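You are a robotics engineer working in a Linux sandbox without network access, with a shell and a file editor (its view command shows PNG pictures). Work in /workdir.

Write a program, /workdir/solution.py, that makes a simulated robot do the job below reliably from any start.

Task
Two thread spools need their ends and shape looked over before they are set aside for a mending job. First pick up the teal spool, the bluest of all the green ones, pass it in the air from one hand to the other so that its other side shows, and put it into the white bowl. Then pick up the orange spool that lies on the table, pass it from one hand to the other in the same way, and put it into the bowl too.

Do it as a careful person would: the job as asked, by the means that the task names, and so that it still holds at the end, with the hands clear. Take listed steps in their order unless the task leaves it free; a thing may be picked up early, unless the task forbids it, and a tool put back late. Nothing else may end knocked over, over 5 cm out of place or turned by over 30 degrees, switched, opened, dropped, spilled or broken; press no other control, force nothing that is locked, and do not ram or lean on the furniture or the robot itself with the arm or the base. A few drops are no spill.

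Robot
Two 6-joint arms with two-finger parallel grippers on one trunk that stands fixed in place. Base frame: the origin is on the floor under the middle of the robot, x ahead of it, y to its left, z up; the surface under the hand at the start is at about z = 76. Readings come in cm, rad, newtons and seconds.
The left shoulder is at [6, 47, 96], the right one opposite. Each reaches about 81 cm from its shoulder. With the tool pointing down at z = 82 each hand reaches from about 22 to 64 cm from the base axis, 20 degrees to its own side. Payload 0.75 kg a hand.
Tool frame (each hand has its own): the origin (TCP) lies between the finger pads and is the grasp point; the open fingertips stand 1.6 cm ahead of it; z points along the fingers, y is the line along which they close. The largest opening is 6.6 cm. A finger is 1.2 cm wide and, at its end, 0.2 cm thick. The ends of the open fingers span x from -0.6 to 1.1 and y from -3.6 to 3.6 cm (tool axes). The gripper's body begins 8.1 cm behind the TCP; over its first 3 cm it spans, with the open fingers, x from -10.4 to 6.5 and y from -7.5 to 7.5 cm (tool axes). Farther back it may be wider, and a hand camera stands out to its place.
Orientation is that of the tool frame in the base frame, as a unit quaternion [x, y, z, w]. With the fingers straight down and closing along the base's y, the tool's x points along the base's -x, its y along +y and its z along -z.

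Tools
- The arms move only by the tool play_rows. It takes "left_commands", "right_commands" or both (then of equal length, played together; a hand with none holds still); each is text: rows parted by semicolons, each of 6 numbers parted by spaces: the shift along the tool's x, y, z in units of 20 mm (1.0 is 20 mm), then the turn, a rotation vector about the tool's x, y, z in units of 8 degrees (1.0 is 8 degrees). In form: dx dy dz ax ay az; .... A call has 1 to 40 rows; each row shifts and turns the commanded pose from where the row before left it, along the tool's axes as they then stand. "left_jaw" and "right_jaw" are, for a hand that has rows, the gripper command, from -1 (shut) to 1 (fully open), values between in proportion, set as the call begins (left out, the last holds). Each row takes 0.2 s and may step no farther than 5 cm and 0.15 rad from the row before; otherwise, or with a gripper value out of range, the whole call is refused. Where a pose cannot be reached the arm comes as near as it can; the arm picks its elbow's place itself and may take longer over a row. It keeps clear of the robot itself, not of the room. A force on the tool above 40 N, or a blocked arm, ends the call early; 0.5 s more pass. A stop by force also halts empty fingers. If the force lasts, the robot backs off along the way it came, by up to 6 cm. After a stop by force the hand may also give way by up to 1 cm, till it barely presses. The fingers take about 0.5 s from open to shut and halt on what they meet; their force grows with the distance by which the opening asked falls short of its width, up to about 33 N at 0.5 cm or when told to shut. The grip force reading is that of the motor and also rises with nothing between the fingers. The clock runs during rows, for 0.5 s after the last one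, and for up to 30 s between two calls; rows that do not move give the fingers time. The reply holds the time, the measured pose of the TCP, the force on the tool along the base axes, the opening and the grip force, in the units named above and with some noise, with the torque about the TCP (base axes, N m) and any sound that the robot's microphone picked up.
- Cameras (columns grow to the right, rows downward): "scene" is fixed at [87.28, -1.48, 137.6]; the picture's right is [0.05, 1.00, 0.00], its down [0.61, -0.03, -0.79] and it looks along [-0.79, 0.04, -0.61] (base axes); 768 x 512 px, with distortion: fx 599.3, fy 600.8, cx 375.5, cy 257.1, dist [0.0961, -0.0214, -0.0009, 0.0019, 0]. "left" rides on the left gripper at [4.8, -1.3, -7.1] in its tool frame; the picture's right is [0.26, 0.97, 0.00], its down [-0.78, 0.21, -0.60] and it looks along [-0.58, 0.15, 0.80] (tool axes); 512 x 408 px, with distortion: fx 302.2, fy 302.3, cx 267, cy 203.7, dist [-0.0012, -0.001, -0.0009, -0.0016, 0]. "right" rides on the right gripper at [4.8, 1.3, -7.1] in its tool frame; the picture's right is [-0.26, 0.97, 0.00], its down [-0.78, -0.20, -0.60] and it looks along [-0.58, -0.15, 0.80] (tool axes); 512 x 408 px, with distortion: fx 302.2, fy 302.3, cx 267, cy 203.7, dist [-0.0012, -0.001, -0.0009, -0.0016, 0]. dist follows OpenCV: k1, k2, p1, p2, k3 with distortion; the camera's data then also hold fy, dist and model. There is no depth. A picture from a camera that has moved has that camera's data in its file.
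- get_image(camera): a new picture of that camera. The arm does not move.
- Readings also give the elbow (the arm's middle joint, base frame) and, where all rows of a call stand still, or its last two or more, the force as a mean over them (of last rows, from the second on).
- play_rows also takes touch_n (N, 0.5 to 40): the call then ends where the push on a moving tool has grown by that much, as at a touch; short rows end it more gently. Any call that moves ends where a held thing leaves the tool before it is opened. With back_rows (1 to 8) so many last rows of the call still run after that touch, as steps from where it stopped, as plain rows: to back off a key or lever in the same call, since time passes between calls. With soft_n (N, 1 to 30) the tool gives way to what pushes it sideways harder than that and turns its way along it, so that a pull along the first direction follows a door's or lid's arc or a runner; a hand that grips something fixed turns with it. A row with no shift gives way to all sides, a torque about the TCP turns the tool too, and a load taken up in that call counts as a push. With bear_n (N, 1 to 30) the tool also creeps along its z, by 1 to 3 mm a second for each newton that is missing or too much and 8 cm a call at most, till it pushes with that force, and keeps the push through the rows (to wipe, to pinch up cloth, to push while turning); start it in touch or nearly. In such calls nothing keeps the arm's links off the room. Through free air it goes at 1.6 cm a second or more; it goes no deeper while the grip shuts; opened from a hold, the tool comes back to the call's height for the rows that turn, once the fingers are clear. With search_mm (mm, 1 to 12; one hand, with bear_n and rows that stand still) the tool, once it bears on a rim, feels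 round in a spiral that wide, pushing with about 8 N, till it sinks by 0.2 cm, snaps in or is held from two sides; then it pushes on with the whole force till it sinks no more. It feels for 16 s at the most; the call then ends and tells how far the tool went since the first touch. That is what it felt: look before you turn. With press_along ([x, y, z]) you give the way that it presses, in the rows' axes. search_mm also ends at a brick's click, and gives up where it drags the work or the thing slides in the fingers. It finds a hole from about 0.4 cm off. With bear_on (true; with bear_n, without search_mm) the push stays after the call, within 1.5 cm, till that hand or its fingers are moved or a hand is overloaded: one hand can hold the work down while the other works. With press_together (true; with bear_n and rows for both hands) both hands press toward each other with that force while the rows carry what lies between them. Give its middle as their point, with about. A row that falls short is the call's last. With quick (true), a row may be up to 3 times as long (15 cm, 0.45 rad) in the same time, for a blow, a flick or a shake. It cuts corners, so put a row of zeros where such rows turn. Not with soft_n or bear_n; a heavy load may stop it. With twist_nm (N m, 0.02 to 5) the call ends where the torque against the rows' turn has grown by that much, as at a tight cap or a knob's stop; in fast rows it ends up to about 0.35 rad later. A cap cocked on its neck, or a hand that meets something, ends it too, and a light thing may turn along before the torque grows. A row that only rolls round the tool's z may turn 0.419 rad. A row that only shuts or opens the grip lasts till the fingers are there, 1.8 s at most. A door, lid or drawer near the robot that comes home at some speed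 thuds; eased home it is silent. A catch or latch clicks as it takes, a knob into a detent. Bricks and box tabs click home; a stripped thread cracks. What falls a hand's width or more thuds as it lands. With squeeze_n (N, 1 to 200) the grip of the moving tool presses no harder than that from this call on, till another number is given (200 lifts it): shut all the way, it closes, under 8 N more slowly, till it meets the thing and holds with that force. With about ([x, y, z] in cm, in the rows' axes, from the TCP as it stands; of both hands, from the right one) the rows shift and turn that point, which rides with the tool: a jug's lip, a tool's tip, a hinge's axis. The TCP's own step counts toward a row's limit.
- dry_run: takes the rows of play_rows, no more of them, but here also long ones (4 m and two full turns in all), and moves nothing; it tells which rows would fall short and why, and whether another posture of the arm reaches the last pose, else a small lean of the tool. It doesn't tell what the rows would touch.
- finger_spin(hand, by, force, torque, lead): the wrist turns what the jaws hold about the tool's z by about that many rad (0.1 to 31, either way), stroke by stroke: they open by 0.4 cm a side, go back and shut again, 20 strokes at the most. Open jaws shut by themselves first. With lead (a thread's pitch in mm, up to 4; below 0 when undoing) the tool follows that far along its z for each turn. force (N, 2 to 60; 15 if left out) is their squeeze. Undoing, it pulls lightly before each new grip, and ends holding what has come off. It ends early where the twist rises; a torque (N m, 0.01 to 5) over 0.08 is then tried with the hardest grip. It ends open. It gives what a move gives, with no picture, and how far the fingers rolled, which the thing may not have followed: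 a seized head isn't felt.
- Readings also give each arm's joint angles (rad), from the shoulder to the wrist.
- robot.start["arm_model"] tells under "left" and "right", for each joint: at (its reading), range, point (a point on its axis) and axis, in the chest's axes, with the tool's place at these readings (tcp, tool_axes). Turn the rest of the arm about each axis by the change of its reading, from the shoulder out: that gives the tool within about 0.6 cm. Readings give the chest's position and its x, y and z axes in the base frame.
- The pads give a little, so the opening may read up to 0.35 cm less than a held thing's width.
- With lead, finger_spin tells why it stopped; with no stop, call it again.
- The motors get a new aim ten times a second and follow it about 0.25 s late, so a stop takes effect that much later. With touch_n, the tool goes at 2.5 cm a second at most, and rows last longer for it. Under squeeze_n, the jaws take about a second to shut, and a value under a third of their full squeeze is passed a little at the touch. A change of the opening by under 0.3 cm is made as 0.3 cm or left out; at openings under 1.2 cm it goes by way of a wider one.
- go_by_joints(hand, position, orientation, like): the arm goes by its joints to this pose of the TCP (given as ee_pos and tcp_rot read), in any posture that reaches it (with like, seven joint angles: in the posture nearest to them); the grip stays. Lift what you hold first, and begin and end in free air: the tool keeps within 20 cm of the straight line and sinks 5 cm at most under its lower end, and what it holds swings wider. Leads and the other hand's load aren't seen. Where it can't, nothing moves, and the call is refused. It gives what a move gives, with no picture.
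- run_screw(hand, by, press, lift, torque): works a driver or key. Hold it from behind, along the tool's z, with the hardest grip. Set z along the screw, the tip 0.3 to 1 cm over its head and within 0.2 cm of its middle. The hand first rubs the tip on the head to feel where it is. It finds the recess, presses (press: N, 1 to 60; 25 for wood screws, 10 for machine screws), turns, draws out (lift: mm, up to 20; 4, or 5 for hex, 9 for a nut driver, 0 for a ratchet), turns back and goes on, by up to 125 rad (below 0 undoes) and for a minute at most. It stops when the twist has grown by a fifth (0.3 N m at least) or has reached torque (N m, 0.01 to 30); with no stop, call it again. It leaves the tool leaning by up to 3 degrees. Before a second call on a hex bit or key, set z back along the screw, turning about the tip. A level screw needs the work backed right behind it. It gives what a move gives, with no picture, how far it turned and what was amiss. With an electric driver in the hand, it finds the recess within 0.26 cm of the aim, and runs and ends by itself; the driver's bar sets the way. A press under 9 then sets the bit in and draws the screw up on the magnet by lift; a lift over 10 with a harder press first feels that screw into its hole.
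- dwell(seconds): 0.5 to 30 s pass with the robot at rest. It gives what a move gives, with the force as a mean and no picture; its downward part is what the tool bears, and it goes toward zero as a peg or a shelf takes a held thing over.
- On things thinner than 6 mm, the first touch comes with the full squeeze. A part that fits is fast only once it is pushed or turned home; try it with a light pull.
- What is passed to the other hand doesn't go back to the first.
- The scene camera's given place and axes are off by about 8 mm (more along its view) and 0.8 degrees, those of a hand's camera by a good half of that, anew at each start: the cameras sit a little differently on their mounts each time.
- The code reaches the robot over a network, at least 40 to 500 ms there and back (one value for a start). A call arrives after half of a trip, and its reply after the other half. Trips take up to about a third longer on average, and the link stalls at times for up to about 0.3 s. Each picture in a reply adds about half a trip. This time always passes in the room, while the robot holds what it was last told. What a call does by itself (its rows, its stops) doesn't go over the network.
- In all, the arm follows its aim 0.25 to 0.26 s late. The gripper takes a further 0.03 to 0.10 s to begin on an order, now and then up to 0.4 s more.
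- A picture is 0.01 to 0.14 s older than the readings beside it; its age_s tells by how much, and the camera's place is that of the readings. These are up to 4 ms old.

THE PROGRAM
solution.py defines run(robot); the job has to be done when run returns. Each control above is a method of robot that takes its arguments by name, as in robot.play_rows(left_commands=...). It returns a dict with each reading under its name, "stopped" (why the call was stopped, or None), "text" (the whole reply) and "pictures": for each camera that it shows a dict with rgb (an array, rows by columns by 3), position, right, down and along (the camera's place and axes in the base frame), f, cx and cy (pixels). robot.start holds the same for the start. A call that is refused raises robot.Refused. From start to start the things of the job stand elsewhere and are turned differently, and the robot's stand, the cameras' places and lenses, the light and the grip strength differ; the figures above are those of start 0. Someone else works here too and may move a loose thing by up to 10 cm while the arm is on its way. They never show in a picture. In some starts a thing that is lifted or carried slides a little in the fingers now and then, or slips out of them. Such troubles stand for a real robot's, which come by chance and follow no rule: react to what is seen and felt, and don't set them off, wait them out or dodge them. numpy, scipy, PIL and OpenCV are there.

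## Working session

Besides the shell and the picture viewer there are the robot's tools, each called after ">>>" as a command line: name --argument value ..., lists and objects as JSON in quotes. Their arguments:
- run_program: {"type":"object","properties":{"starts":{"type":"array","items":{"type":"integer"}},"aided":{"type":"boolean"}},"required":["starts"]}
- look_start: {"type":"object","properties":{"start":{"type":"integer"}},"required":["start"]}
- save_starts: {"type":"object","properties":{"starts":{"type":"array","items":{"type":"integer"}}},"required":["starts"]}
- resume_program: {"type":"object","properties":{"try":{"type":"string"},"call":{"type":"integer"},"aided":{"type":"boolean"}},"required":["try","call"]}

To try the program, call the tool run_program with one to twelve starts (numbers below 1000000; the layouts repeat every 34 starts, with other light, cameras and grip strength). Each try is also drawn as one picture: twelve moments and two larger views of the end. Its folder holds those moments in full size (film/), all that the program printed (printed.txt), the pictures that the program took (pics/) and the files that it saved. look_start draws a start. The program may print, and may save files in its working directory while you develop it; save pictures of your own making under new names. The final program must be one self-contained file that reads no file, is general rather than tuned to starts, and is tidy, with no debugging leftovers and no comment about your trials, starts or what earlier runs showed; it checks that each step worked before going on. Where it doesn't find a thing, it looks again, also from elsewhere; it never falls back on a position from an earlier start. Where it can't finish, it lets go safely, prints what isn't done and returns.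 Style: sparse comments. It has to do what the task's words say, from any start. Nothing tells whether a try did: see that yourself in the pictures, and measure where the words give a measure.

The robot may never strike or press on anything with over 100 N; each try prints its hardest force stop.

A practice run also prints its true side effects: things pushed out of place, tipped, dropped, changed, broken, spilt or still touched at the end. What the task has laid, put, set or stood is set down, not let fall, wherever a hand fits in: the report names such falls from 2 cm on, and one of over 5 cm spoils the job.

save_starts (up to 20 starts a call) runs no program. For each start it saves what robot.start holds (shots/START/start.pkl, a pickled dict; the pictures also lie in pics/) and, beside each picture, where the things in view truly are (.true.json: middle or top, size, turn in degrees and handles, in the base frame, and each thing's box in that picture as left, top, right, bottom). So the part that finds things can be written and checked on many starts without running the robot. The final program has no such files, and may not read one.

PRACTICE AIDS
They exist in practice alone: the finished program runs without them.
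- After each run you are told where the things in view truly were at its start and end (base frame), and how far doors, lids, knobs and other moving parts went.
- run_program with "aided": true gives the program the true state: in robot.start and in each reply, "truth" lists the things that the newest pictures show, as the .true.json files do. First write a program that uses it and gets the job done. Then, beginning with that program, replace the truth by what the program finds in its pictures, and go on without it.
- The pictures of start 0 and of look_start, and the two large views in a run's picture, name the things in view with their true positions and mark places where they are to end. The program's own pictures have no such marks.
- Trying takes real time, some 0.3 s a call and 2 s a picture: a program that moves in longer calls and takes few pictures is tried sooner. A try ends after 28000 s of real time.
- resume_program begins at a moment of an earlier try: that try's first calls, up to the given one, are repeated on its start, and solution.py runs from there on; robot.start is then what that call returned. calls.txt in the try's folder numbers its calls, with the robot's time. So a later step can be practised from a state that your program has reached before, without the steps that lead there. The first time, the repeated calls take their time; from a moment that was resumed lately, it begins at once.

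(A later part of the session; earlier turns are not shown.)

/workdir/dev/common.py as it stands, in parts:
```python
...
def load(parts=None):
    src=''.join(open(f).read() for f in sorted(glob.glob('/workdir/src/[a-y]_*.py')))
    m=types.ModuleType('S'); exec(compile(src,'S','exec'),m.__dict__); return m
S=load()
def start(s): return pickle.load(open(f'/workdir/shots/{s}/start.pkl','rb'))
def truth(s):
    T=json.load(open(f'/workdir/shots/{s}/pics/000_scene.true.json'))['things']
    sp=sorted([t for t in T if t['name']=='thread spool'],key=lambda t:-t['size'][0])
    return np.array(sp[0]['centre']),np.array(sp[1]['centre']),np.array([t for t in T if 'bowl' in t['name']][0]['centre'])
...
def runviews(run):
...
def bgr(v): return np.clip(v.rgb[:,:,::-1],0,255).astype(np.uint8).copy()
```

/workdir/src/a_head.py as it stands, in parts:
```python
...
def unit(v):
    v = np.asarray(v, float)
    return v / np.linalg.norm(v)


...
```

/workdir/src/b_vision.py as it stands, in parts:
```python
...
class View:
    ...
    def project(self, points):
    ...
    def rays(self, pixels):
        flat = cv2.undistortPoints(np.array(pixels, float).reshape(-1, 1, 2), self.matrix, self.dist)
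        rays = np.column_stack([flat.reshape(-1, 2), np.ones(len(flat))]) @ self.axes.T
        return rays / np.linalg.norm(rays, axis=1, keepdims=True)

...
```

```bash
cd /workdir; cat src/b_vision.py; cat src/c_bowl.py
```

```text
# ---------------------------------------------------------------- seeing

def white_point(rgb):
    pixels = rgb.reshape(-1, 3)[::7].astype(np.float32)
    high, low = pixels.max(1), pixels.min(1)
    pale = (high < 250) & (high - low < 0.35 * high)
    pixels = pixels[pale & (high >= np.percentile(high[pale], 60))]
    return np.median(pixels / pixels.mean(1, keepdims=True), axis=0)


def camera_pose(picture):
    axes = np.column_stack([picture["right"], picture["down"], picture["along"]])
    return np.array(picture["position"], float), Rotation.from_matrix(axes).as_matrix()


class View:
    """A white-balanced picture and the pose of its camera."""

    def __init__(self, picture, white, pose):
        self.position, self.axes = pose
        self.focal = float(picture["f"])
        self.matrix = np.array([[self.focal, 0, picture["cx"]],
                                [0, picture.get("fy", self.focal), picture["cy"]], [0, 0, 1]], float)
        self.dist = np.array(picture.get("dist", np.zeros(5)), float)
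        self.rgb = picture["rgb"].astype(np.float32) / white.astype(np.float32)
        hsv = cv2.cvtColor(cv2.GaussianBlur(self.rgb, (0, 0), 1.2), cv2.COLOR_RGB2HSV)
        self.hue, self.saturation, self.value = np.moveaxis(hsv, 2, 0)
        self.size = np.array(self.hue.shape[::-1])

    def project(self, points):
        local = (points - self.position) @ self.axes
        depth = np.maximum(local[..., 2], 0.5)
        x, y = local[..., 0] / depth, local[..., 1] / depth
        k1, k2, p1, p2, k3 = self.dist
        r2 = np.minimum(x * x + y * y, 1.5)
        gain = 1 + r2 * (k1 + r2 * (k2 + r2 * k3))
        bent = np.stack([x * gain + 2 * p1 * x * y + p2 * (r2 + 2 * x * x),
                         y * gain + 2 * p2 * x * y + p1 * (r2 + 2 * y * y)], -1)
        return bent * self.matrix.diagonal()[:2] + self.matrix[:2, 2]

    def rays(self, pixels):
        flat = cv2.undistortPoints(np.array(pixels, float).reshape(-1, 1, 2), self.matrix, self.dist)
        rays = np.column_stack([flat.reshape(-1, 2), np.ones(len(flat))]) @ self.axes.T
        return rays / np.linalg.norm(rays, axis=1, keepdims=True)

    def on_level(self, pixels, z):
        rays = self.rays(pixels)
        return self.position + rays * ((z - self.position[2]) / np.minimum(rays[:, 2:], -1e-3))

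    def shows(self, pixels, margin=3):
        return np.all((pixels >= margin) & (pixels <= self.size - 1 - margin), axis=-1)


def peak_offsets(strength, offsets):
    """Where each row of strength peaks, to a fraction of a step, and how high."""
    strength = np.nan_to_num(strength)
    top = strength.max(1)
    near = np.abs(offsets - offsets[strength.argmax(1), None]) <= 1.5
    weight = np.maximum(strength - 0.5 * top[:, None], 0) * near + 1e-9
    return weight @ offsets / weight.sum(1), top


def finger_outline(view, half_opening):
    """Pixels along the fingers' edges in a view given in the tool frame, with outward normals."""
    pixels, normals = [], []
    for side in (-1, 1):
        place = lambda p: view.project((p + [0, half_opening, 0]) * [1, side, 1])
        inside = place(np.array([0.1, 0.1, 0.3]))
        for (a, b), span in zip(FINGER_EDGES, ((0.06, 1, 20), (0.25, 0.75, 6), (0.06, 1, 20))):
            edge = place(a + np.linspace(*span)[:, None] * (b - a))
            normal = unit((edge[-1] - edge[0])[::-1] * [1, -1])
            pixels.append(edge)
            normals.append(np.tile(normal * np.sign(normal @ (edge[0] - inside)), (len(edge), 1)))
    return np.vstack(pixels), np.vstack(normals)


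def fit_mount(view, half_opening):
    """The camera's true pose in the tool frame, from the outline of the fingers; None if unclear."""
    position, axes = view.position, view.axes
    light = cv2.GaussianBlur(view.rgb.max(2), (0, 0), 0.7)
    spread = np.array([0.4, 0.4, 0.4, 0.005, 0.005, 0.005])

    def outline(x):
        view.position, view.axes = position + x[:3], axes @ turn(x[3:])
        return finger_outline(view, half_opening)

    x = np.zeros(6)
    for reach in (45, 25, 10, 4, 3):
        pixels, normals = outline(x)
        offsets = np.arange(-reach, reach + 0.1, 0.5)
        along = lambda shift: sample(light, pixels[:, None] + (offsets + shift)[:, None] * normals[:, None])
        found, top = peak_offsets(np.log((along(1) + 10) / (along(-1) + 10)) * (along(1) > 60), offsets)
        seen = top > 0.25
        targets = pixels + found[:, None] * normals
        miss = lambda x: np.sum((outline(x)[0] - targets) * normals, axis=1)[seen]
        x = least_squares(lambda x: np.r_[0.4 * tame(miss(x) / max(0.5, reach / 8)), x / spread],
                          x, x_scale=spread, max_nfev=15).x
    if np.sum(np.abs(miss(x)) < 1) < 45:
        return None
    return view.position, view.axes


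def spool_points(spool, centre, axis):
    angles = np.linspace(0, 2 * np.pi, 36, endpoint=False)
    ring = np.column_stack([np.cos(angles), np.sin(angles)]) @ across(axis)
    return np.vstack([centre + ring * (spool.radius - SPOOL_EDGE * (1 - np.cos(a)))
                      + end * axis * (spool.half - SPOOL_EDGE * (1 - np.sin(a)))
                      for a in np.linspace(0, np.pi / 2, 3) for end in (-1, 1)])


def outside_hull(pixels, cloud):
    """How far each pixel lies outside the convex hull of a cloud of pixels."""
    corners = cloud[cv2.convexHull(cloud.astype(np.float32), returnPoints=False).ravel()]
    normals = (np.roll(corners, -1, 0) - corners)[:, ::-1] * [1, -1]
    normals /= np.linalg.norm(normals, axis=1, keepdims=True) + 1e-9
    return (pixels @ normals.T - np.sum(corners * normals, 1)).max(1)


def colour_blobs(view, spool, distance, count=4):
    """Patches of the spool's colour as (mask, hue); of green ones the bluest comes first."""
    width = 2 * spool.radius * view.focal / distance
    window = int(np.clip(0.45 * width, 5, 61)) | 1
    free = ((view.saturation > (0.33 if spool is TEAL else 0.5)) & (view.saturation * view.value > 8)
            & (view.hue > spool.hues[0]) & (view.hue < spool.hues[1]))
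    merit = 3 * (view.hue - spool.hues[0]) if spool is TEAL else 200 * view.saturation.clip(0, 1)
    for _ in range(count):
        smooth = cv2.medianBlur(np.where(free, merit + 1, 0).astype(np.uint8), window) * free
        if smooth.max() == 0:
            return
        seed = np.unravel_index(smooth.argmax(), smooth.shape)
        mask = free & (merit > smooth[seed] - 36.0) if spool is TEAL else free
        mask = cv2.morphologyEx(mask.astype(np.uint8), cv2.MORPH_OPEN, np.ones((3, 3), np.uint8))
        cv2.circle(mask, (int(seed[1]), int(seed[0])), window // 4, 1, -1)
        labels = cv2.connectedComponents(mask, connectivity=4)[1]
        blob = labels == labels[seed]
        free = free & (cv2.dilate(blob.astype(np.uint8), np.ones((5, 5), np.uint8)) == 0)
        if blob.sum() > max(30, 0.1 * width ** 2):
            yield blob, float(np.median(view.hue[blob]))


def blob_outline(view, blob):
    """The convex part of a blob's outline, to a fraction of a pixel."""
    contour = max(cv2.findContours(blob.astype(np.uint8), cv2.RETR_EXTERNAL, cv2.CHAIN_APPROX_NONE)[0], key=len)
    pixels = contour.reshape(-1, 2).astype(float)
    normals = (np.roll(pixels, 4, 0) - np.roll(pixels, -4, 0))[:, ::-1] * [1, -1]
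    normals /= np.linalg.norm(normals, axis=1, keepdims=True) + 1e-9
    keep = view.shows(pixels, 5) & (outside_hull(pixels, pixels) > -1.5 - len(pixels) / 300)
    pixels, normals = pixels[keep], normals[keep]
    tint = view.rgb[blob].mean(0)
    tint = cv2.GaussianBlur(view.rgb @ unit(tint - tint.mean()).astype(np.float32), (0, 0), 1.0)
    offsets = np.arange(-2.5, 3.1, 0.25)
    along = lambda shift: sample(tint, pixels[:, None] + (offsets + shift)[:, None] * normals[:, None])
    if len(pixels):
        pixels = pixels + peak_offsets(along(-1) - along(1), offsets)[0][:, None] * normals
    return pixels[::1 + len(pixels) // 150]


def fit_spool(view, spool, outline, centre, axis, height_spread, slope_spread):
    """Fit the spool's shape to an outline: (cost, centre, axis, share of its rim that was seen)."""
    sideways = across(axis)
    pose = lambda x: (centre + x[:3], unit(axis + x[3:] @ sideways))
    miss = lambda x: outside_hull(outline, view.project(spool_points(spool, *pose(x))))
    scale = 0.7 + np.ptp(outline, axis=0).max() / 200
    weight = 5 / np.sqrt(len(outline))

    def residuals(x, slack):
        return np.r_[weight * tame(miss(x) / (scale * slack)), x[:2] / 8, x[2] / height_spread,
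                     (pose(x)[1][2] - axis[2]) / slope_spread]

    x = np.zeros(5)
    for slack in (6, 1):
        result = least_squares(residuals, x, args=(slack,), x_scale=[1, 1, 1, 0.3, 0.3], max_nfev=15)
        x = result.x
    rim = view.project(spool_points(spool, *pose(x)))
    spokes = outline[np.abs(miss(x)) < 1.5 * scale] - rim.mean(0)
    sectors = np.unique(np.floor(np.arctan2(spokes[:, 1], spokes[:, 0]) * 12 / np.pi))
    return result.cost, *pose(x), len(sectors) / 24


def find_lying(view, spool, accept, distance, height=None, spread=1.5):
    """The spool where it lies; accept tells which places may be taken for it."""
    level = TABLE_Z + spool.radius if height is None else height
    for blob, hue in colour_blobs(view, spool, distance):
        if spool is TEAL and hue < TEAL_HUE:
            continue
        ground = view.on_level(np.argwhere(blob)[::5, ::-1], level)
        centre = ground.mean(0)
        outline = blob_outline(view, blob)
        if not accept(centre) or len(outline) < 20:
            continue
        long_way = np.linalg.svd(ground - centre, full_matrices=False)[2][0]
        angle = np.arctan2(long_way[1], long_way[0])
        fits = [fit_spool(view, spool, outline, centre, heading(angle + a), spread, 0.1)
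                for a in (0, np.pi / 3, -np.pi / 3)]
        cost, centre, axis, share = min(fits, key=lambda fit: fit[0])
        if share >= 0.55 and abs(centre[2] - level) < 3 * spread:
            return Sight(centre, axis, hue)
    return None


def find_held(view, spool, centre, axis, leeway):
    """The spool in the air, within leeway of where it is expected."""
    distance = np.linalg.norm(centre - view.position)
    fits = []
    for blob, hue in colour_blobs(view, spool, distance, count=3):
        outline = blob_outline(view, blob)
        if len(outline) < 20:
            continue
        start = view.position + distance * view.rays(np.argwhere(blob).mean(0)[::-1])[0]
        if np.linalg.norm(start - centre) > leeway + 1:
            continue
        cost, found, way, share = fit_spool(view, spool, outline, start, axis, 8, 1)
        if share >= 0.5 and np.linalg.norm(found - centre) < leeway:
            fits.append((cost, Sight(found, way * np.sign(way @ axis), hue)))
    return min(fits, key=lambda fit: fit[0])[1] if fits else None


def edge_field(rgb, usable):
    """Thin edges of light and tint, as complex numbers that hold twice their direction."""
    light = rgb.mean(2) + 5
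    field = 0
    for channel in (np.log(light), 2.5 * (rgb[..., 1] + 5 - light) / light):
        channel = cv2.GaussianBlur(channel, (0, 0), 1.2)
        field = field + (cv2.Sobel(channel, -1, 0, 1) / 8 + 1j * cv2.Sobel(channel, -1, 1, 0) / 8) ** 2
    power = np.abs(field).astype(np.float32)
    rows, columns = np.indices(power.shape, dtype=np.float32)
    step = np.exp(0.5j * np.angle(field)).astype(np.complex64)
    for side in (-1, 1):
        usable = usable & (power >= cv2.remap(power, columns + side * step.imag, rows + side * step.real,
                                              cv2.INTER_LINEAR))
    return field / (power + 0.004 ** 2) * usable


def find_bowl(view, around, reach, size_spread=0.1):
    """The middle of the bowl's rim within reach of a place, or None."""
    distance = np.linalg.norm(view.position - around)
    cell = max(0.06, distance / view.focal)
    ticks = np.arange(-reach - 1.2 * BOWL_RADIUS, reach + 1.2 * BOWL_RADIUS, cell)
    ground = around + np.stack([*np.meshgrid(ticks, ticks, indexing="ij"), np.zeros((len(ticks),) * 2)], -1)
    pixels = view.project(ground).astype(np.float32)
    flatten = lambda image: cv2.remap(image, pixels[..., 0], pixels[..., 1], cv2.INTER_LINEAR)
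    bright = np.percentile(view.value, 90)
    pale = (flatten(view.value) > 0.3 * bright) & (flatten(view.saturation) < 0.3) & view.shows(pixels)
    usable = cv2.erode(pale.astype(np.uint8), np.ones((5, 5), np.uint8)) > 0
    edges = edge_field(flatten(cv2.GaussianBlur(view.rgb, (0, 0), 0.6)), usable)

    count = int(1.2 * BOWL_RADIUS / cell)
    span = np.arange(-count, count + 1) * cell
    spoke = span[:, None] + 1j * span
    gather = lambda image, kernel: cv2.filter2D(image.astype(np.float32), -1, kernel.astype(np.float32),
                                                borderType=cv2.BORDER_CONSTANT)
    ring = lambda radius: np.exp(-0.5 * ((np.abs(spoke) - radius) / cell) ** 2) * cell / (2 * np.pi * radius)
    near = np.hypot(*np.meshgrid(ticks, ticks)) < reach
    best = (0, None, None, None)
    for scale in 1 + size_spread * np.linspace(-1, 1, 1 + 2 * int(size_spread * BOWL_RADIUS / cell + 0.5)):
        lip = ring(scale * BOWL_RADIUS) + 0.5 * ring(scale * (BOWL_RADIUS - BOWL_LIP))
        kernel = lip * np.exp(2j * np.angle(spoke))
        score = (gather(edges.real, kernel.real) + gather(edges.imag, kernel.imag)) * near
        spot = np.unravel_index(score.argmax(), score.shape)
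        if score[spot] > best[0]:
            best = (score[spot], spot, scale, gather(usable, lip / lip.sum())[spot])
    score, spot, scale, share = best
    if DEBUG: DEBUG.append((score, share, scale))
    if spot is None or share < 0.25 or score < 0.2 or score < 0.35 * share:
        return None
    return view.position + (ground[spot] - view.position) / scale
```

```bash
cd /workdir; cat dev/lib0.py; cat dev/common.py; cat solution.py | tail -120
```

```text
import numpy as np, pickle, os, time
from scipy.spatial.transform import Rotation as Rot
def rv(v): return Rot.from_rotvec(v).as_matrix()
class Arm:
    def __init__(s, start, side):
        m=start['arm_model'][side]
        s.keep=[i for i,a in enumerate(m['axis']) if np.linalg.norm(a)>0.5]
        C=np.array(start['chest axes']).T; c=np.array(start['chest position'])
        s.at=np.array(m['at'])[s.keep]
        s.ax=np.array(m['axis'])[s.keep]@C.T; s.ax/=np.linalg.norm(s.ax,axis=1)[:,None]
        s.pt=np.array(m['point'])[s.keep]@C.T+c
        s.rng=np.array(m['range'])[s.keep]
        s.p0=C@np.array(m['tcp'])+c
        s.R0=Rot.from_matrix(C@np.array(m['tool_axes']).T).as_matrix()
    def fk(s,q,full=False):
        R=np.eye(3); t=np.zeros(3); A=[];P=[]
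        for a,p,d in zip(s.ax,s.pt,q-s.at):
            A.append(R@a);P.append(R@p+t)
            r=rv(a*d); t=R@(p-r@p)+t; R=R@r
        if full: return R@s.p0+t,R@s.R0,np.array(A),np.array(P)
        return R@s.p0+t,R@s.R0
    def ik(s,p,R,q,it=60):
        q=q.copy()
        for i in range(it):
            pp,RR,A,P=s.fk(q,True)
            e=np.r_[(p-pp)/20,Rot.from_matrix(R@RR.T).as_rotvec()]
            if np.linalg.norm(e)<1e-4: break
            J=np.vstack([np.cross(A,pp-P).T/20,A.T])
            dq=J.T@np.linalg.solve(J@J.T+1e-3*np.eye(6),e)
            q=np.clip(q+dq*min(1,0.4/np.abs(dq).max()),s.rng[:,0],s.rng[:,1])
        return q,np.linalg.norm(e)
def frame(x,z):
    z=np.array(z,float);z/=np.linalg.norm(z);x=np.array(x,float);x-=z*(x@z);x/=np.linalg.norm(x)
    return np.c_[x,np.cross(z,x),z]
np.set_printoptions(precision=2,suppress=True,linewidth=150)
class Bot:
    def __init__(s,robot):
        s.r=robot; s.last=robot.start; s.log=[robot.start]
        s.arm={h:Arm(robot.start,h) for h in ('left','right')}
        s.cmd={h:s.pose(h) for h in s.arm}
    def pose(s,h): return np.array(s.last[h+'_ee_pos']),Rot.from_quat(s.last[h+'_tcp_rot']).as_matrix()
    def q(s,h): return np.array(s.last[h+'_joint angles'])[s.arm[h].keep]
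    def rec(s,r):
        s.log.append(r)
        if 'left_ee_pos' in r: s.last=r
        return r
    def line(s,h,p,R,n): 
        p0,R0=s.cmd[h]; w=Rot.from_matrix(R0.T@R).as_rotvec()
        return [(p0+(np.array(p)-p0)*t,R0@rv(w*t)) for t in np.arange(1,n+1)/n]
    def jline(s,h,q1,n):
        q0=s.q(h)
        return [s.arm[h].fk(q0+(q1-q0)*t) for t in np.arange(1,n+1)/n]
    def rows(s,h,path):
        p0,R0=s.cmd[h]; out=[]
        for p,R in path:
            out.append(' '.join('%.4f'%v for v in np.r_[R0.T@(p-p0)/2,np.degrees(Rot.from_matrix(R0.T@R).as_rotvec())/8])); p0,R0=p,R
        return '; '.join(out)
    def play(s,paths,**kw):
        a={h+'_commands':s.rows(h,pa) for h,pa in paths.items()}
        q0={h:s.q(h) for h in paths}
        r=s.rec(s.r.play_rows(**a,**kw))
        for h,pa in paths.items():
            s.cmd[h]=pa[-1]; p,R=s.pose(h)
            qc,e=s.arm[h].ik(*pa[-1],s.q(h)); r[h+'_qc']=qc; r[h+'_cmd']=pa[-1]
            print('t=%.1f'%r['time_s'],h[0],'cmd',pa[-1][0],'err',p-pa[-1][0],'lag mrad',np.round((qc-s.q(h))*1000).astype(int),'dq',np.round((s.q(h)-q0[h])*1000).astype(int),'op',r[h+'_opening'],r[h+'_gripper_force'],r['stopped'] or '')
        return r
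    def pic(s,c): return s.rec(s.r.get_image(camera=c))
    def save(s): pickle.dump(s.log,open('log.pkl','wb'))
import sys, pickle, json, glob, time, types, os
import numpy as np, cv2
np.set_printoptions(precision=2,suppress=True,linewidth=170)
def load(parts=None):
    src=''.join(open(f).read() for f in sorted(glob.glob('/workdir/src/[a-y]_*.py')))
    m=types.ModuleType('S'); exec(compile(src,'S','exec'),m.__dict__); return m
S=load()
def start(s): return pickle.load(open(f'/workdir/shots/{s}/start.pkl','rb'))
def truth(s):
    T=json.load(open(f'/workdir/shots/{s}/pics/000_scene.true.json'))['things']
    sp=sorted([t for t in T if t['name']=='thread spool'],key=lambda t:-t['size'][0])
    return np.array(sp[0]['centre']),np.array(sp[1]['centre']),np.array([t for t in T if 'bowl' in t['name']][0]['centre'])
def toolpose(d,h): return np.array(d[h+'_ee_pos']),S.Rotation.from_quat(d[h+'_tcp_rot']).as_matrix()
def mount(d,h):
    p,R=toolpose(d,h); pic=d['pictures'][h]; c,C=S.camera_pose(pic)
    v=S.View(pic,S.white_point(pic['rgb']),(R.T@(c-p),R.T@C))
    return S.fit_mount(v,3.3)
def yaw(a): return (np.degrees(np.arctan2(a[1],a[0]))+60)%180-60
def runviews(run):
    L=pickle.load(open(f'/workdir/runs/{run}/log.pkl','rb')); d=L[0]
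    mt={h:mount(d,h) for h in ('left','right')}; W={c:S.white_point(p['rgb']) for c,p in d['pictures'].items()}
    out=[]; last=d
    for i,r in enumerate(L):
        if 'left_ee_pos' in r: last=r
        for c,pic in r['pictures'].items():
            if c=='scene': pose=S.camera_pose(pic); tp=None
            else:
                tp=p,R=toolpose(last,c); pose=(p+R@mt[c][0],R@mt[c][1])
            out.append((i,c,S.View(pic,W[c],pose),tp,last,r))
    return out
def draw_spool(im,v,sp,c,a,col=(0,255,255)):
    h=cv2.convexHull(v.project(S.spool_points(sp,c,a)).astype(np.float32)); cv2.polylines(im,[(h*16).astype(np.int32)],True,col,1,cv2.LINE_AA,4)
def bgr(v): return np.clip(v.rgb[:,:,::-1],0,255).astype(np.uint8).copy()
import numpy as np, pickle, os, time
from scipy.spatial.transform import Rotation as Rot
def rv(v): return Rot.from_rotvec(v).as_matrix()
class Arm:
    def __init__(s, start, side):
        m=start['arm_model'][side]
        s.keep=[i for i,a in enumerate(m['axis']) if np.linalg.norm(a)>0.5]
        C=np.array(start['chest axes']).T; c=np.array(start['chest position'])
        s.at=np.array(m['at'])[s.keep]
        s.ax=np.array(m['axis'])[s.keep]@C.T; s.ax/=np.linalg.norm(s.ax,axis=1)[:,None]
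        s.pt=np.array(m['point'])[s.keep]@C.T+c
        s.rng=np.array(m['range'])[s.keep]
        s.p0=C@np.array(m['tcp'])+c
        s.R0=Rot.from_matrix(C@np.array(m['tool_axes']).T).as_matrix()
    def fk(s,q,full=False):
        R=np.eye(3); t=np.zeros(3); A=[];P=[]
        for a,p,d in zip(s.ax,s.pt,q-s.at):
            A.append(R@a);P.append(R@p+t)
            r=rv(a*d); t=R@(p-r@p)+t; R=R@r
        if full: return R@s.p0+t,R@s.R0,np.array(A),np.array(P)
        return R@s.p0+t,R@s.R0
    def ik(s,p,R,q,it=60):
        q=q.copy()
        for i in range(it):
            pp,RR,A,P=s.fk(q,True)
            e=np.r_[(p-pp)/20,Rot.from_matrix(R@RR.T).as_rotvec()]
            if np.linalg.norm(e)<1e-4: break
            J=np.vstack([np.cross(A,pp-P).T/20,A.T])
            dq=J.T@np.linalg.solve(J@J.T+1e-3*np.eye(6),e)
            q=np.clip(q+dq*min(1,0.4/np.abs(dq).max()),s.rng[:,0],s.rng[:,1])
        return q,np.linalg.norm(e)
def frame(x,z):
    z=np.array(z,float);z/=np.linalg.norm(z);x=np.array(x,float);x-=z*(x@z);x/=np.linalg.norm(x)
    return np.c_[x,np.cross(z,x),z]
np.set_printoptions(precision=2,suppress=True,linewidth=150)
class Bot:
    def __init__(s,robot):
        s.r=robot; s.last=robot.start; s.log=[robot.start]
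        s.arm={h:Arm(robot.start,h) for h in ('left','right')}
        s.cmd={h:s.pose(h) for h in s.arm}
    def pose(s,h): return np.array(s.last[h+'_ee_pos']),Rot.from_quat(s.last[h+'_tcp_rot']).as_matrix()
    def q(s,h): return np.array(s.last[h+'_joint angles'])[s.arm[h].keep]
    def rec(s,r):
        s.log.append(r)
        if 'left_ee_pos' in r: s.last=r
        return r
    def line(s,h,p,R,n): 
        p0,R0=s.cmd[h]; w=Rot.from_matrix(R0.T@R).as_rotvec()
        return [(p0+(np.array(p)-p0)*t,R0@rv(w*t)) for t in np.arange(1,n+1)/n]
    def jline(s,h,q1,n):
        q0=s.q(h)
        return [s.arm[h].fk(q0+(q1-q0)*t) for t in np.arange(1,n+1)/n]
    def rows(s,h,path):
        p0,R0=s.cmd[h]; out=[]
        for p,R in path:
            out.append(' '.join('%.4f'%v for v in np.r_[R0.T@(p-p0)/2,np.degrees(Rot.from_matrix(R0.T@R).as_rotvec())/8])); p0,R0=p,R
        return '; '.join(out)
    def play(s,paths,**kw):
        a={h+'_commands':s.rows(h,pa) for h,pa in paths.items()}
        q0={h:s.q(h) for h in paths}
        r=s.rec(s.r.play_rows(**a,**kw))
        for h,pa in paths.items():
            s.cmd[h]=pa[-1]; p,R=s.pose(h)
            qc,e=s.arm[h].ik(*pa[-1],s.q(h)); r[h+'_qc']=qc; r[h+'_cmd']=pa[-1]
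            print('t=%.1f'%r['time_s'],h[0],'cmd',pa[-1][0],'err',p-pa[-1][0],'lag mrad',np.round((qc-s.q(h))*1000).astype(int),'dq',np.round((s.q(h)-q0[h])*1000).astype(int),'op',r[h+'_opening'],r[h+'_gripper_force'],r['stopped'] or '')
        return r
    def pic(s,c): return s.rec(s.r.get_image(camera=c))
    def save(s): pickle.dump(s.log,open('log.pkl','wb'))
def run(robot):
    b=Bot(robot)
    T=robot.start['truth']
    bowl=np.array([t for t in T if 'bowl' in t['name']][0]['centre'])
    def go(h,p,R,n=None,**kw):
        p=np.array(p,float); p0,R0=b.cmd[h]
        n=n or int(max(2,np.linalg.norm(p-p0)/2.5,np.linalg.norm(Rot.from_matrix(R0.T@R).as_rotvec())/0.12)+1)
        return b.play({h:b.line(h,p,R,n)},**kw)
    R=frame([-1,0,0],[0,0,-1])
    go('left',[35,28,98],R)
    go('right',[36,-24,90],R); go('right',[36,-24,96],R); go('right',[36,-24,82],R); go('right',[36,-24,81],R)
    r=go('right',[36,-24,75.5],R,n=20,touch_n=5); print(r['text'][:200], r['right_wrist_force'])
    b.cmd['right']=b.pose('right'); p,R1=b.cmd['right']
    go('right',p,R1); go('right',p+[0,0,6],R1); go('right',p+[0,0,3],R1);go('right',p+[0,0,16],R1)
    r=b.rec(robot.go_by_joints(hand='right',position=[36,-24,95],orientation=[0,1,0,0])); print(r['time_s'],r['right_ee_pos'],r['stopped'])
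    b.cmd['right']=(np.array([36,-24,95.]),R)
    go('right',[36,-24,99],R); go('right',[36,-24,95],R)
    # side view of the bowl
    Rs=rv([0.95,0,0])@frame([0,-1,0],[0,0,-1])
    q,e=b.arm['right'].ik(np.array([bowl[0]+2,bowl[1]-16,92]),Rs,np.array([.64,.74,1.65,1.2,1.15,-1.5])); print(q,e)
    b.play({'right':b.jline('right',q,25)})
    go('right',[bowl[0]+2,bowl[1]-15,81.5],Rs); b.pic('right'); b.pic('scene')
    Rs=rv([1.2,0,0])@frame([0,-1,0],[0,0,-1])
    go('right',[bowl[0]+2,bowl[1]-15,83],Rs); b.pic('right')
    go('right',[bowl[0]+2,bowl[1]-16,92],Rs)
    b.save()
```

```bash
cd /workdir; ls runs/005_start3/pics runs/005_start7/pics; cat dev/mont.py; cat runs/005_start3/printed.txt
```

```text
runs/005_start3/pics:
000_left.json
000_left.png
000_right.json
000_right.png
000_scene.json
000_scene.png
020_right.json
020_right.png
021_scene.json
021_scene.png
023_right.json
023_right.png

runs/005_start7/pics:
000_left.json
000_left.png
000_right.json
000_right.png
000_scene.json
000_scene.png
020_right.json
020_right.png
021_scene.json
021_scene.png
023_right.json
023_right.png
import sys, glob, cv2, numpy as np, os
def mont(files,out,cols=4,w=420):
    ims=[]
    for f in files:
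        im=cv2.imread(f); im=cv2.resize(im,(w,int(w*408/512)),interpolation=cv2.INTER_AREA)
        cv2.putText(im,os.path.basename(f)[:-4],(4,16),0,0.55,(0,255,255),2); ims.append(im)
    while len(ims)%cols: ims.append(ims[0]*0)
    cv2.imwrite(out,np.vstack([np.hstack(ims[i:i+cols]) for i in range(0,len(ims),cols)]))
if __name__=='__main__':
    fs=sorted(glob.glob(sys.argv[1])); a=int(sys.argv[2]) if len(sys.argv)>2 else 0; b=int(sys.argv[3]) if len(sys.argv)>3 else 99
    print(len(fs)); mont(fs[a:b],'dev/m.png',int(sys.argv[4]) if len(sys.argv)>4 else 5,int(sys.argv[5]) if len(sys.argv)>5 else 340)
t=1.3 l cmd [35. 28. 98.] err [ 0.07 -0.05 -0.33] lag mrad [ -2 -20  11   2 -12   1] dq [  -2  -98  295   -2 -187   -1] op 6.6 0.2 
t=3.8 r cmd [ 36. -24.  90.] err [-0.01  0.24 -0.53] lag mrad [ -2 -20  10  -4  -5   0] dq [-271 -185  738    5 -551 -270] op 6.6 0.0 
t=5.3 r cmd [ 36. -24.  96.] err [-0.28 -0.16 -1.06] lag mrad [  1 -14 -17  -4  10   4] dq [ -3 -83 -84   0 174  -4] op 6.6 0.1 
t=7.3 r cmd [ 36. -24.  82.] err [0.27 0.32 0.8 ] lag mrad [ 0 18  6 -4 -4  4] dq [   1  200  176    0 -417    0] op 6.6 0.0 
t=8.7 r cmd [ 36. -24.  81.] err [0.3  0.35 0.71] lag mrad [ 0 13  8 -4 -4  4] dq [  0  27   4   0 -29   0] op 6.6 0.1 
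t=12.9 r cmd [ 36.  -24.   75.5] err [0.27 0.35 2.27] lag mrad [ -2  57   6  -4 -47   1] dq [   2   94   16    0 -109    2] op 6.58 0.0 stopped in row 17 (right hand): the force on the tool changed by as much as was asked; the commanded pose now lies on the row's line, as far along as the tool got
time_s: 12.9
left_ee_pos: [34.95, 28.01, 97.67]
left_tcp_rot: [0.003, 1.0, 0.006, -0.006]
left_wrist_force: [2.5, -2.1, 1.7]
left_torque: [-0.03, 0.18, 0.03]
left_opening: 6.6
left_gripper_force: 0.0
 [-3.5, -1.3, -0.3]
t=14.3 r cmd [ 36.27 -23.65  77.77] err [0.   0.   0.01] lag mrad [-1  1 -1  1  1 -1] dq [0 0 0 0 0 0] op 6.6 0.1 
t=15.8 r cmd [ 36.27 -23.65  83.77] err [-0.5  -0.28 -1.03] lag mrad [ -3 -20 -12   0   7   0] dq [   2 -119  -21    0  166    0] op 6.6 0.1 
t=17.4 r cmd [ 36.27 -23.65  80.77] err [0.1  0.19 0.67] lag mrad [-3 19 -1  1 -3 -1] dq [  0  28  10   0 -78   0] op 6.6 0.1 
t=19.4 r cmd [ 36.27 -23.65  93.77] err [-0.28 -0.2  -0.97] lag mrad [ -1 -17 -12   1   3   0] dq [  -2 -199 -150   -2  389    2] op 6.6 0.0 
20.5 [35.58, -24.16, 93.36] None
t=22.0 r cmd [ 36. -24.  99.] err [-0.26 -0.08 -1.76] lag mrad [  0 -33 -18  -2   7   0] dq [ -2 -35 -91   0 126   0] op 6.6 0.0 
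t=23.4 r cmd [ 36. -24.  95.] err [-0.08 -0.03  0.05] lag mrad [ 1  2 -1 -2 -3  2] dq [  -1    1   75    0 -117   -2] op 6.6 0.1 
[ 0.72  0.27  2.01  1.43  0.66 -1.98] 8.165880992133408e-07
t=29.3 r cmd [33.3 -6.6 92. ] err [ 0.02 -0.17 -0.22] lag mrad [ 3 -1 -3  3 -3 -1] dq [   68   154   224  1423  -567 -2625] op 6.6 0.0 
t=31.1 r cmd [33.3 -5.6 81.5] err [-0.13 -0.48 -0.42] lag mrad [  5   1 -12   6   5  -1] dq [  19  281    9  380   -7 -464] op 6.6 0.0 
t=33.5 r cmd [33.3 -5.6 83. ] err [-0.1  -0.08 -0.33] lag mrad [-2 -3 -2  4  8  7] dq [ -42   63   40  240  271 -271] op 6.6 0.2 
t=35.6 r cmd [33.3 -6.6 92. ] err [-0.34  0.05 -1.58] lag mrad [ -5 -34  -1   0   1   6] dq [ -19 -241   38 -191  -69  283] op 6.6 0.1 
```

```bash
cd /workdir; python3 -c "
import cv2,numpy as np
ims=[cv2.imread(f'runs/005_start{s}/pics/{n}_right.png') for s in (3,7) for n in ('020','023')]
ims=[cv2.resize(i,None,fx=1.5,fy=1.5) for i in ims]
cv2.imwrite('dev/m.png',np.vstack([np.hstack(ims[:2]),np.hstack(ims[2:])]))"
```

```text
(no output)
```

View /workdir/dev/m.png

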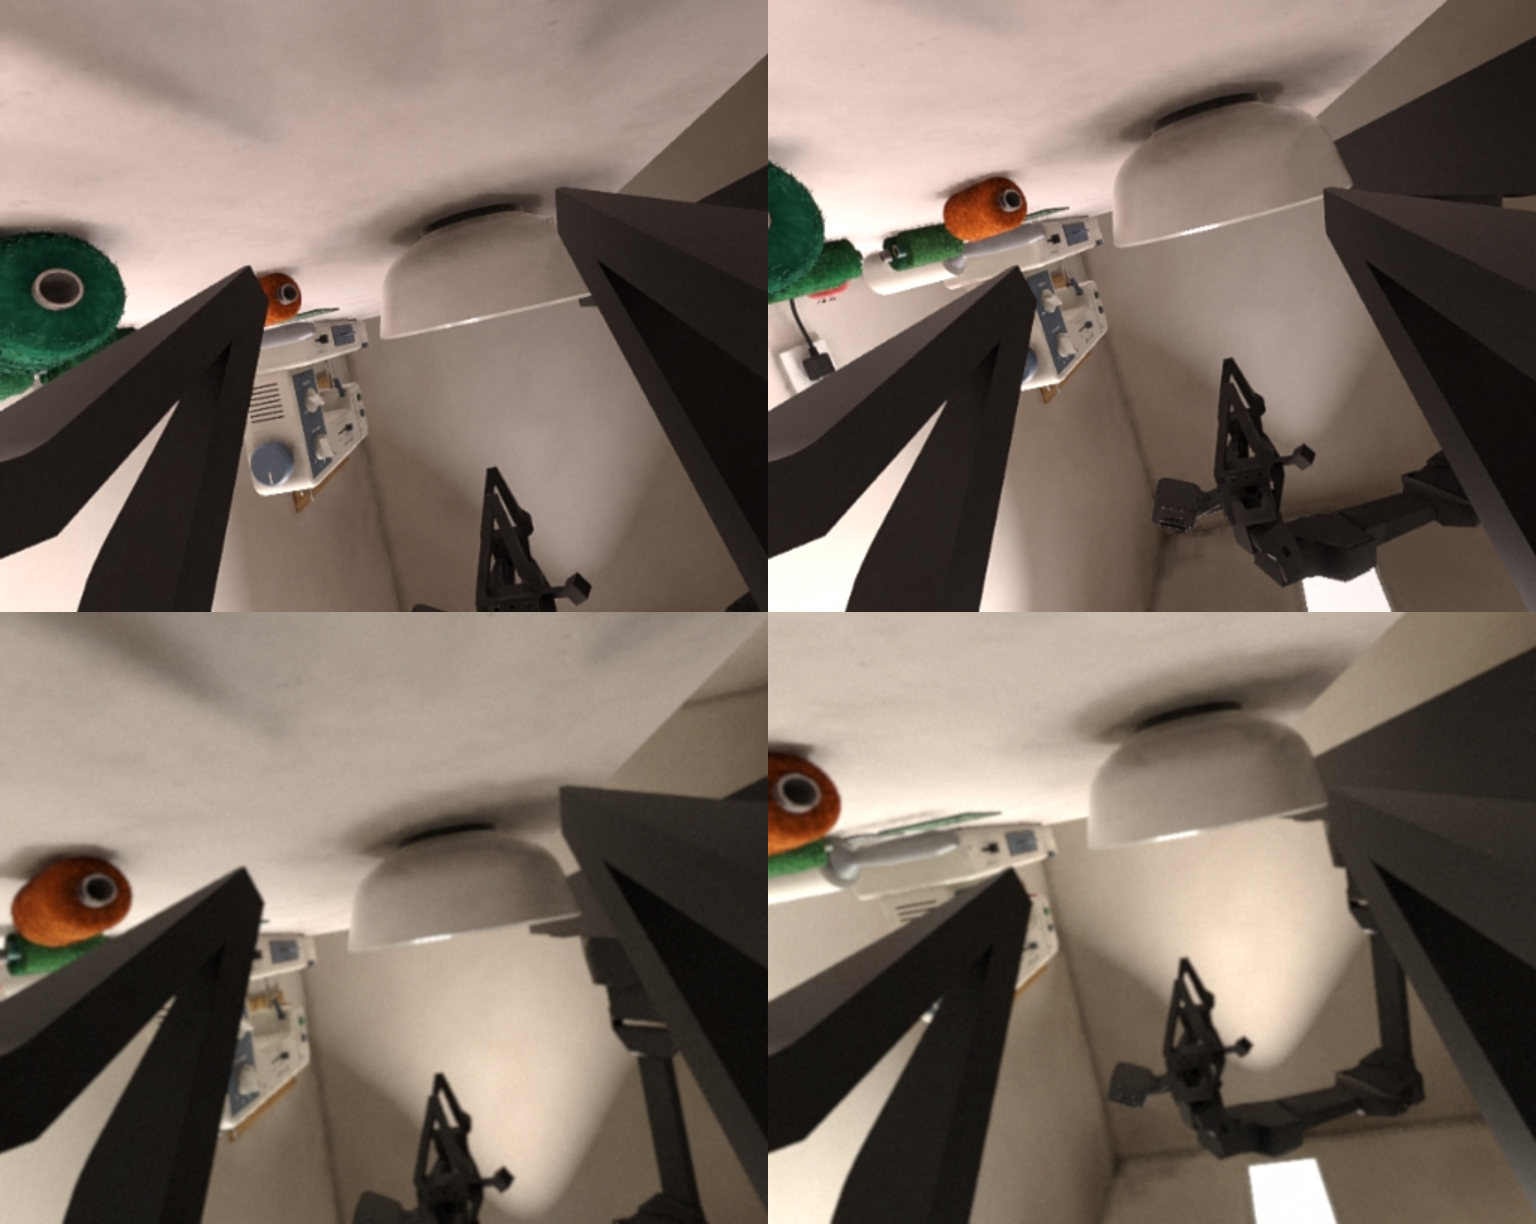

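```bash
cd /workdir/dev; cat > t_prof.py <<'E'
from common import *
from scipy.optimize import least_squares
V=runviews('005_start3'); v=[x for x in V if x[1]=='right'][-1][2]
im=cv2.resize(bgr(v)[40:180,215:405],None,fx=7,fy=7,interpolation=cv2.INTER_CUBIC)
im=np.clip((im.astype(float)-50)*1.7,0,255).astype(np.uint8)
# rim ends
pl=np.array([230.7,164.0]); pr=np.array([389.3,124.7])
rl,rr=v.rays([pl,pr]); ang=np.arccos(rl@rr); d=6.0/np.sin(ang/2); m=S.unit(rl+rr); c=v.position+d*m
up=S.unit(np.cross(rl,rr)); up*=np.sign(up[2]); print(d,c,up,v.position)
prof=np.array([(2.9,0),(3.0,0.35),(4.0,0.75),(4.9,1.45),(5.5,2.5),(5.85,3.8),(6,5.1)])
for r,h in prof:
    a=np.linspace(0,2*np.pi,100); P=c+(h-5.1)*S.UP+r*np.c_[np.cos(a),np.sin(a),0*a]
    px=(v.project(P)-[215,40]+0.5)*7
    cv2.polylines(im,[px.astype(np.int32)],True,(0,0,255),1,cv2.LINE_AA)
cv2.imwrite('m.png',im)
E
python3 t_prof.py
```

```text
23.904517692865515 [31.58  9.86 82.47] [-0.01 -0.08  1.  ] [ 32.01 -13.97  80.53]
```

View /workdir/dev/m.png

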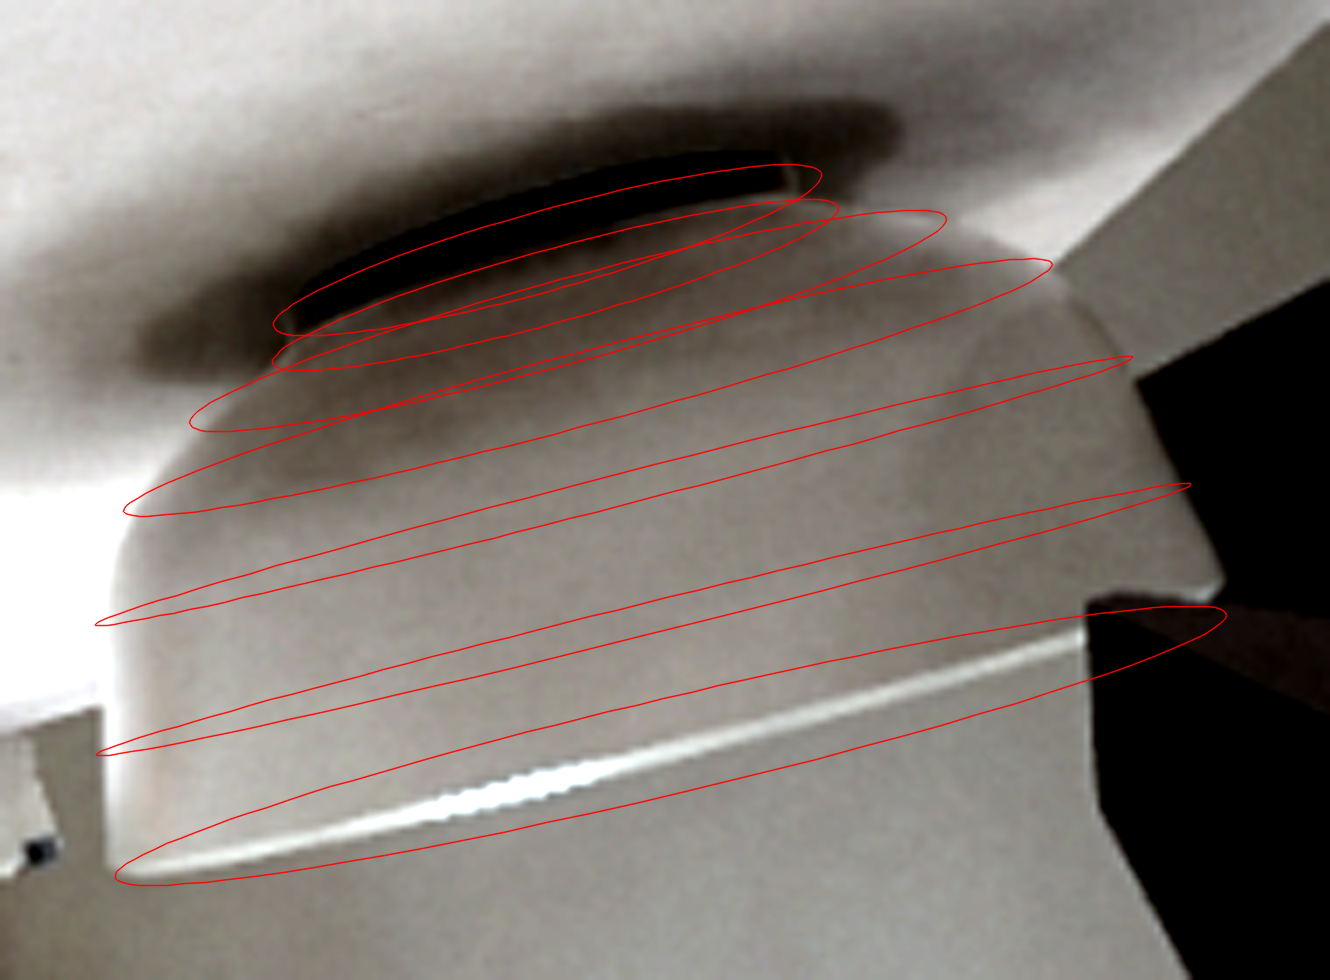

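```bash
cd /workdir/dev; python3 - <<'E'
from common import *
d=start(0); m=d['arm_model']['left']
for k in m: print(k,np.array(m[k]).round(3).tolist())
print(np.array(d['arm_model']['right']['axis']).round(3).tolist()); print(d['arm_model']['right']['range'])
for s in (0,7):
    T=json.load(open(f'/workdir/shots/{s}/pics/000_scene.true.json'))['things']
    for t in T: print(s,t['name'],t.get('centre'),t.get('top'),t.get('size'),t.get('turn'),[k for k in t if k not in('name','centre','size','box','top','turn')])
import collections
R=collections.defaultdict(list)
for s in range(40):
    for t in json.load(open(f'/workdir/shots/{s}/pics/000_scene.true.json'))['things']:
        if 'centre' in t: R[t['name']+str(np.round(t['size'],0))].append(t['centre'])
for k,v in R.items():
    v=np.array(v); print(k,len(v),v.min(0),v.max(0))
P=np.array([[start(s)[h+'_ee_pos'] for h in('left','right')] for s in range(40)]); print(P.min(0),P.max(0))
print(np.array([start(s)['chest position'] for s in range(40)]).std(0))
E
```

```text
at [0.891, 0.217, 0.0, 1.397, 0.0, 1.54, 0.889]
range [[-3.054, 3.054], [-1.815, 1.222], [0.0, 0.0], [0.035, 3.107], [-3.054, 3.054], [-1.833, 2.199], [-3.054, 3.054]]
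point [[6.0, 47.0, -4.8], [6.0, 47.0, 0.0], [6.0, 47.0, 0.0], [13.72, 37.45, 28.01], [26.27, 21.9, 27.13], [32.55, 14.13, 26.69], [32.46, 14.24, 16.22]]
axis [[0.0, 0.0, -1.0], [0.778, 0.628, 0.0], [0.0, 0.0, 0.0], [0.778, 0.628, 0.0], [-0.628, 0.777, 0.044], [0.778, 0.628, 0.0], [0.008, -0.01, 1.0]]Traceback (most recent call last):
  File "<stdin>", line 3, in <module>
numpy._core._exceptions._UFuncOutputCastingError: Cannot cast ufunc 'multiply' output from dtype('float64') to dtype('bool') with casting rule 'same_kind'
```

View /workdir/start0/pics/000_scene.png

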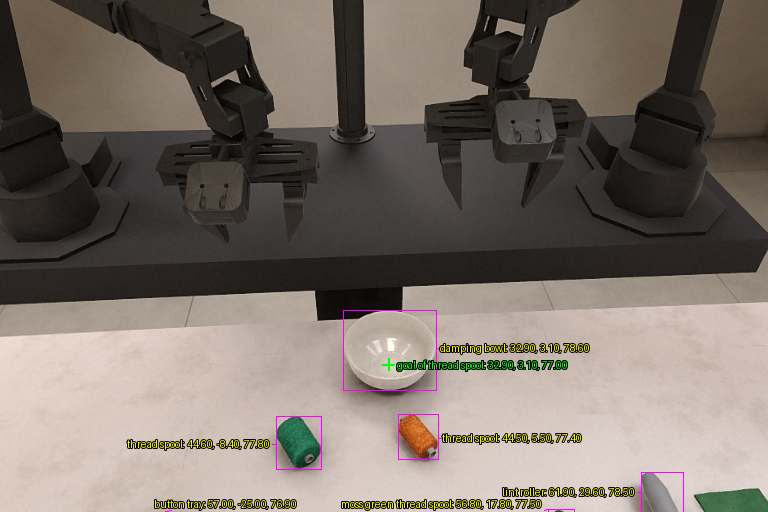

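```bash
cd /workdir/dev; python3 - <<'E'
from common import *
d=start(0); m=d['arm_model']['left']
print({k:m[k] for k in m if k not in('at','range','point','axis')})
print(np.array(d['arm_model']['right']['axis']).round(3).tolist()); print(d['arm_model']['right']['range'])
import collections
R=collections.defaultdict(list)
for s in range(40):
  for cam in ('scene','left','right'):
    for t in json.load(open(f'/workdir/shots/{s}/pics/000_{cam}.true.json'))['things']:
        if 'centre' in t: R[t['name']+str(np.round(t['size'],1))].append(t['centre'])
for k,v in R.items():
    v=np.array(v); print(k,len(v),v.min(0),v.max(0))
P=np.array([[start(s)[h+'_ee_pos'] for h in('left','right')] for s in range(40)]); print(P.min(0),P.max(0))
print(np.array([start(s)['chest position'] for s in range(40)]).std(0),np.array([start(s)['arm_model']['left']['point'][1] for s in range(40)]).std(0))
for s in range(34): print(s,*[x[:2] for x in truth(s)])
E
```

```text
{'slides': [False, False, False, False, False, False, False], 'tcp': [32.39, 14.34, 6.72], 'tool_axes': [[-1.0, 0.0014, 0.0076], [0.0014, 0.9999, 0.0105], [-0.0076, 0.0105, -0.9999]]}
[[0.0, 0.0, 1.0], [-0.792, 0.611, 0.0], [0.0, 0.0, 0.0], [-0.792, 0.611, 0.0], [0.608, 0.788, -0.092], [-0.792, 0.611, 0.001], [-0.008, -0.009, -1.0]]
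[[-3.05433, 3.05433], [-1.81514, 1.22173], [0.0, 0.0], [0.03491, 3.10669], [-3.05433, 3.05433], [-1.8326, 2.19911], [-3.05433, 3.05433]]Traceback (most recent call last):
  File "<stdin>", line 10, in <module>
KeyError: 'size'
```

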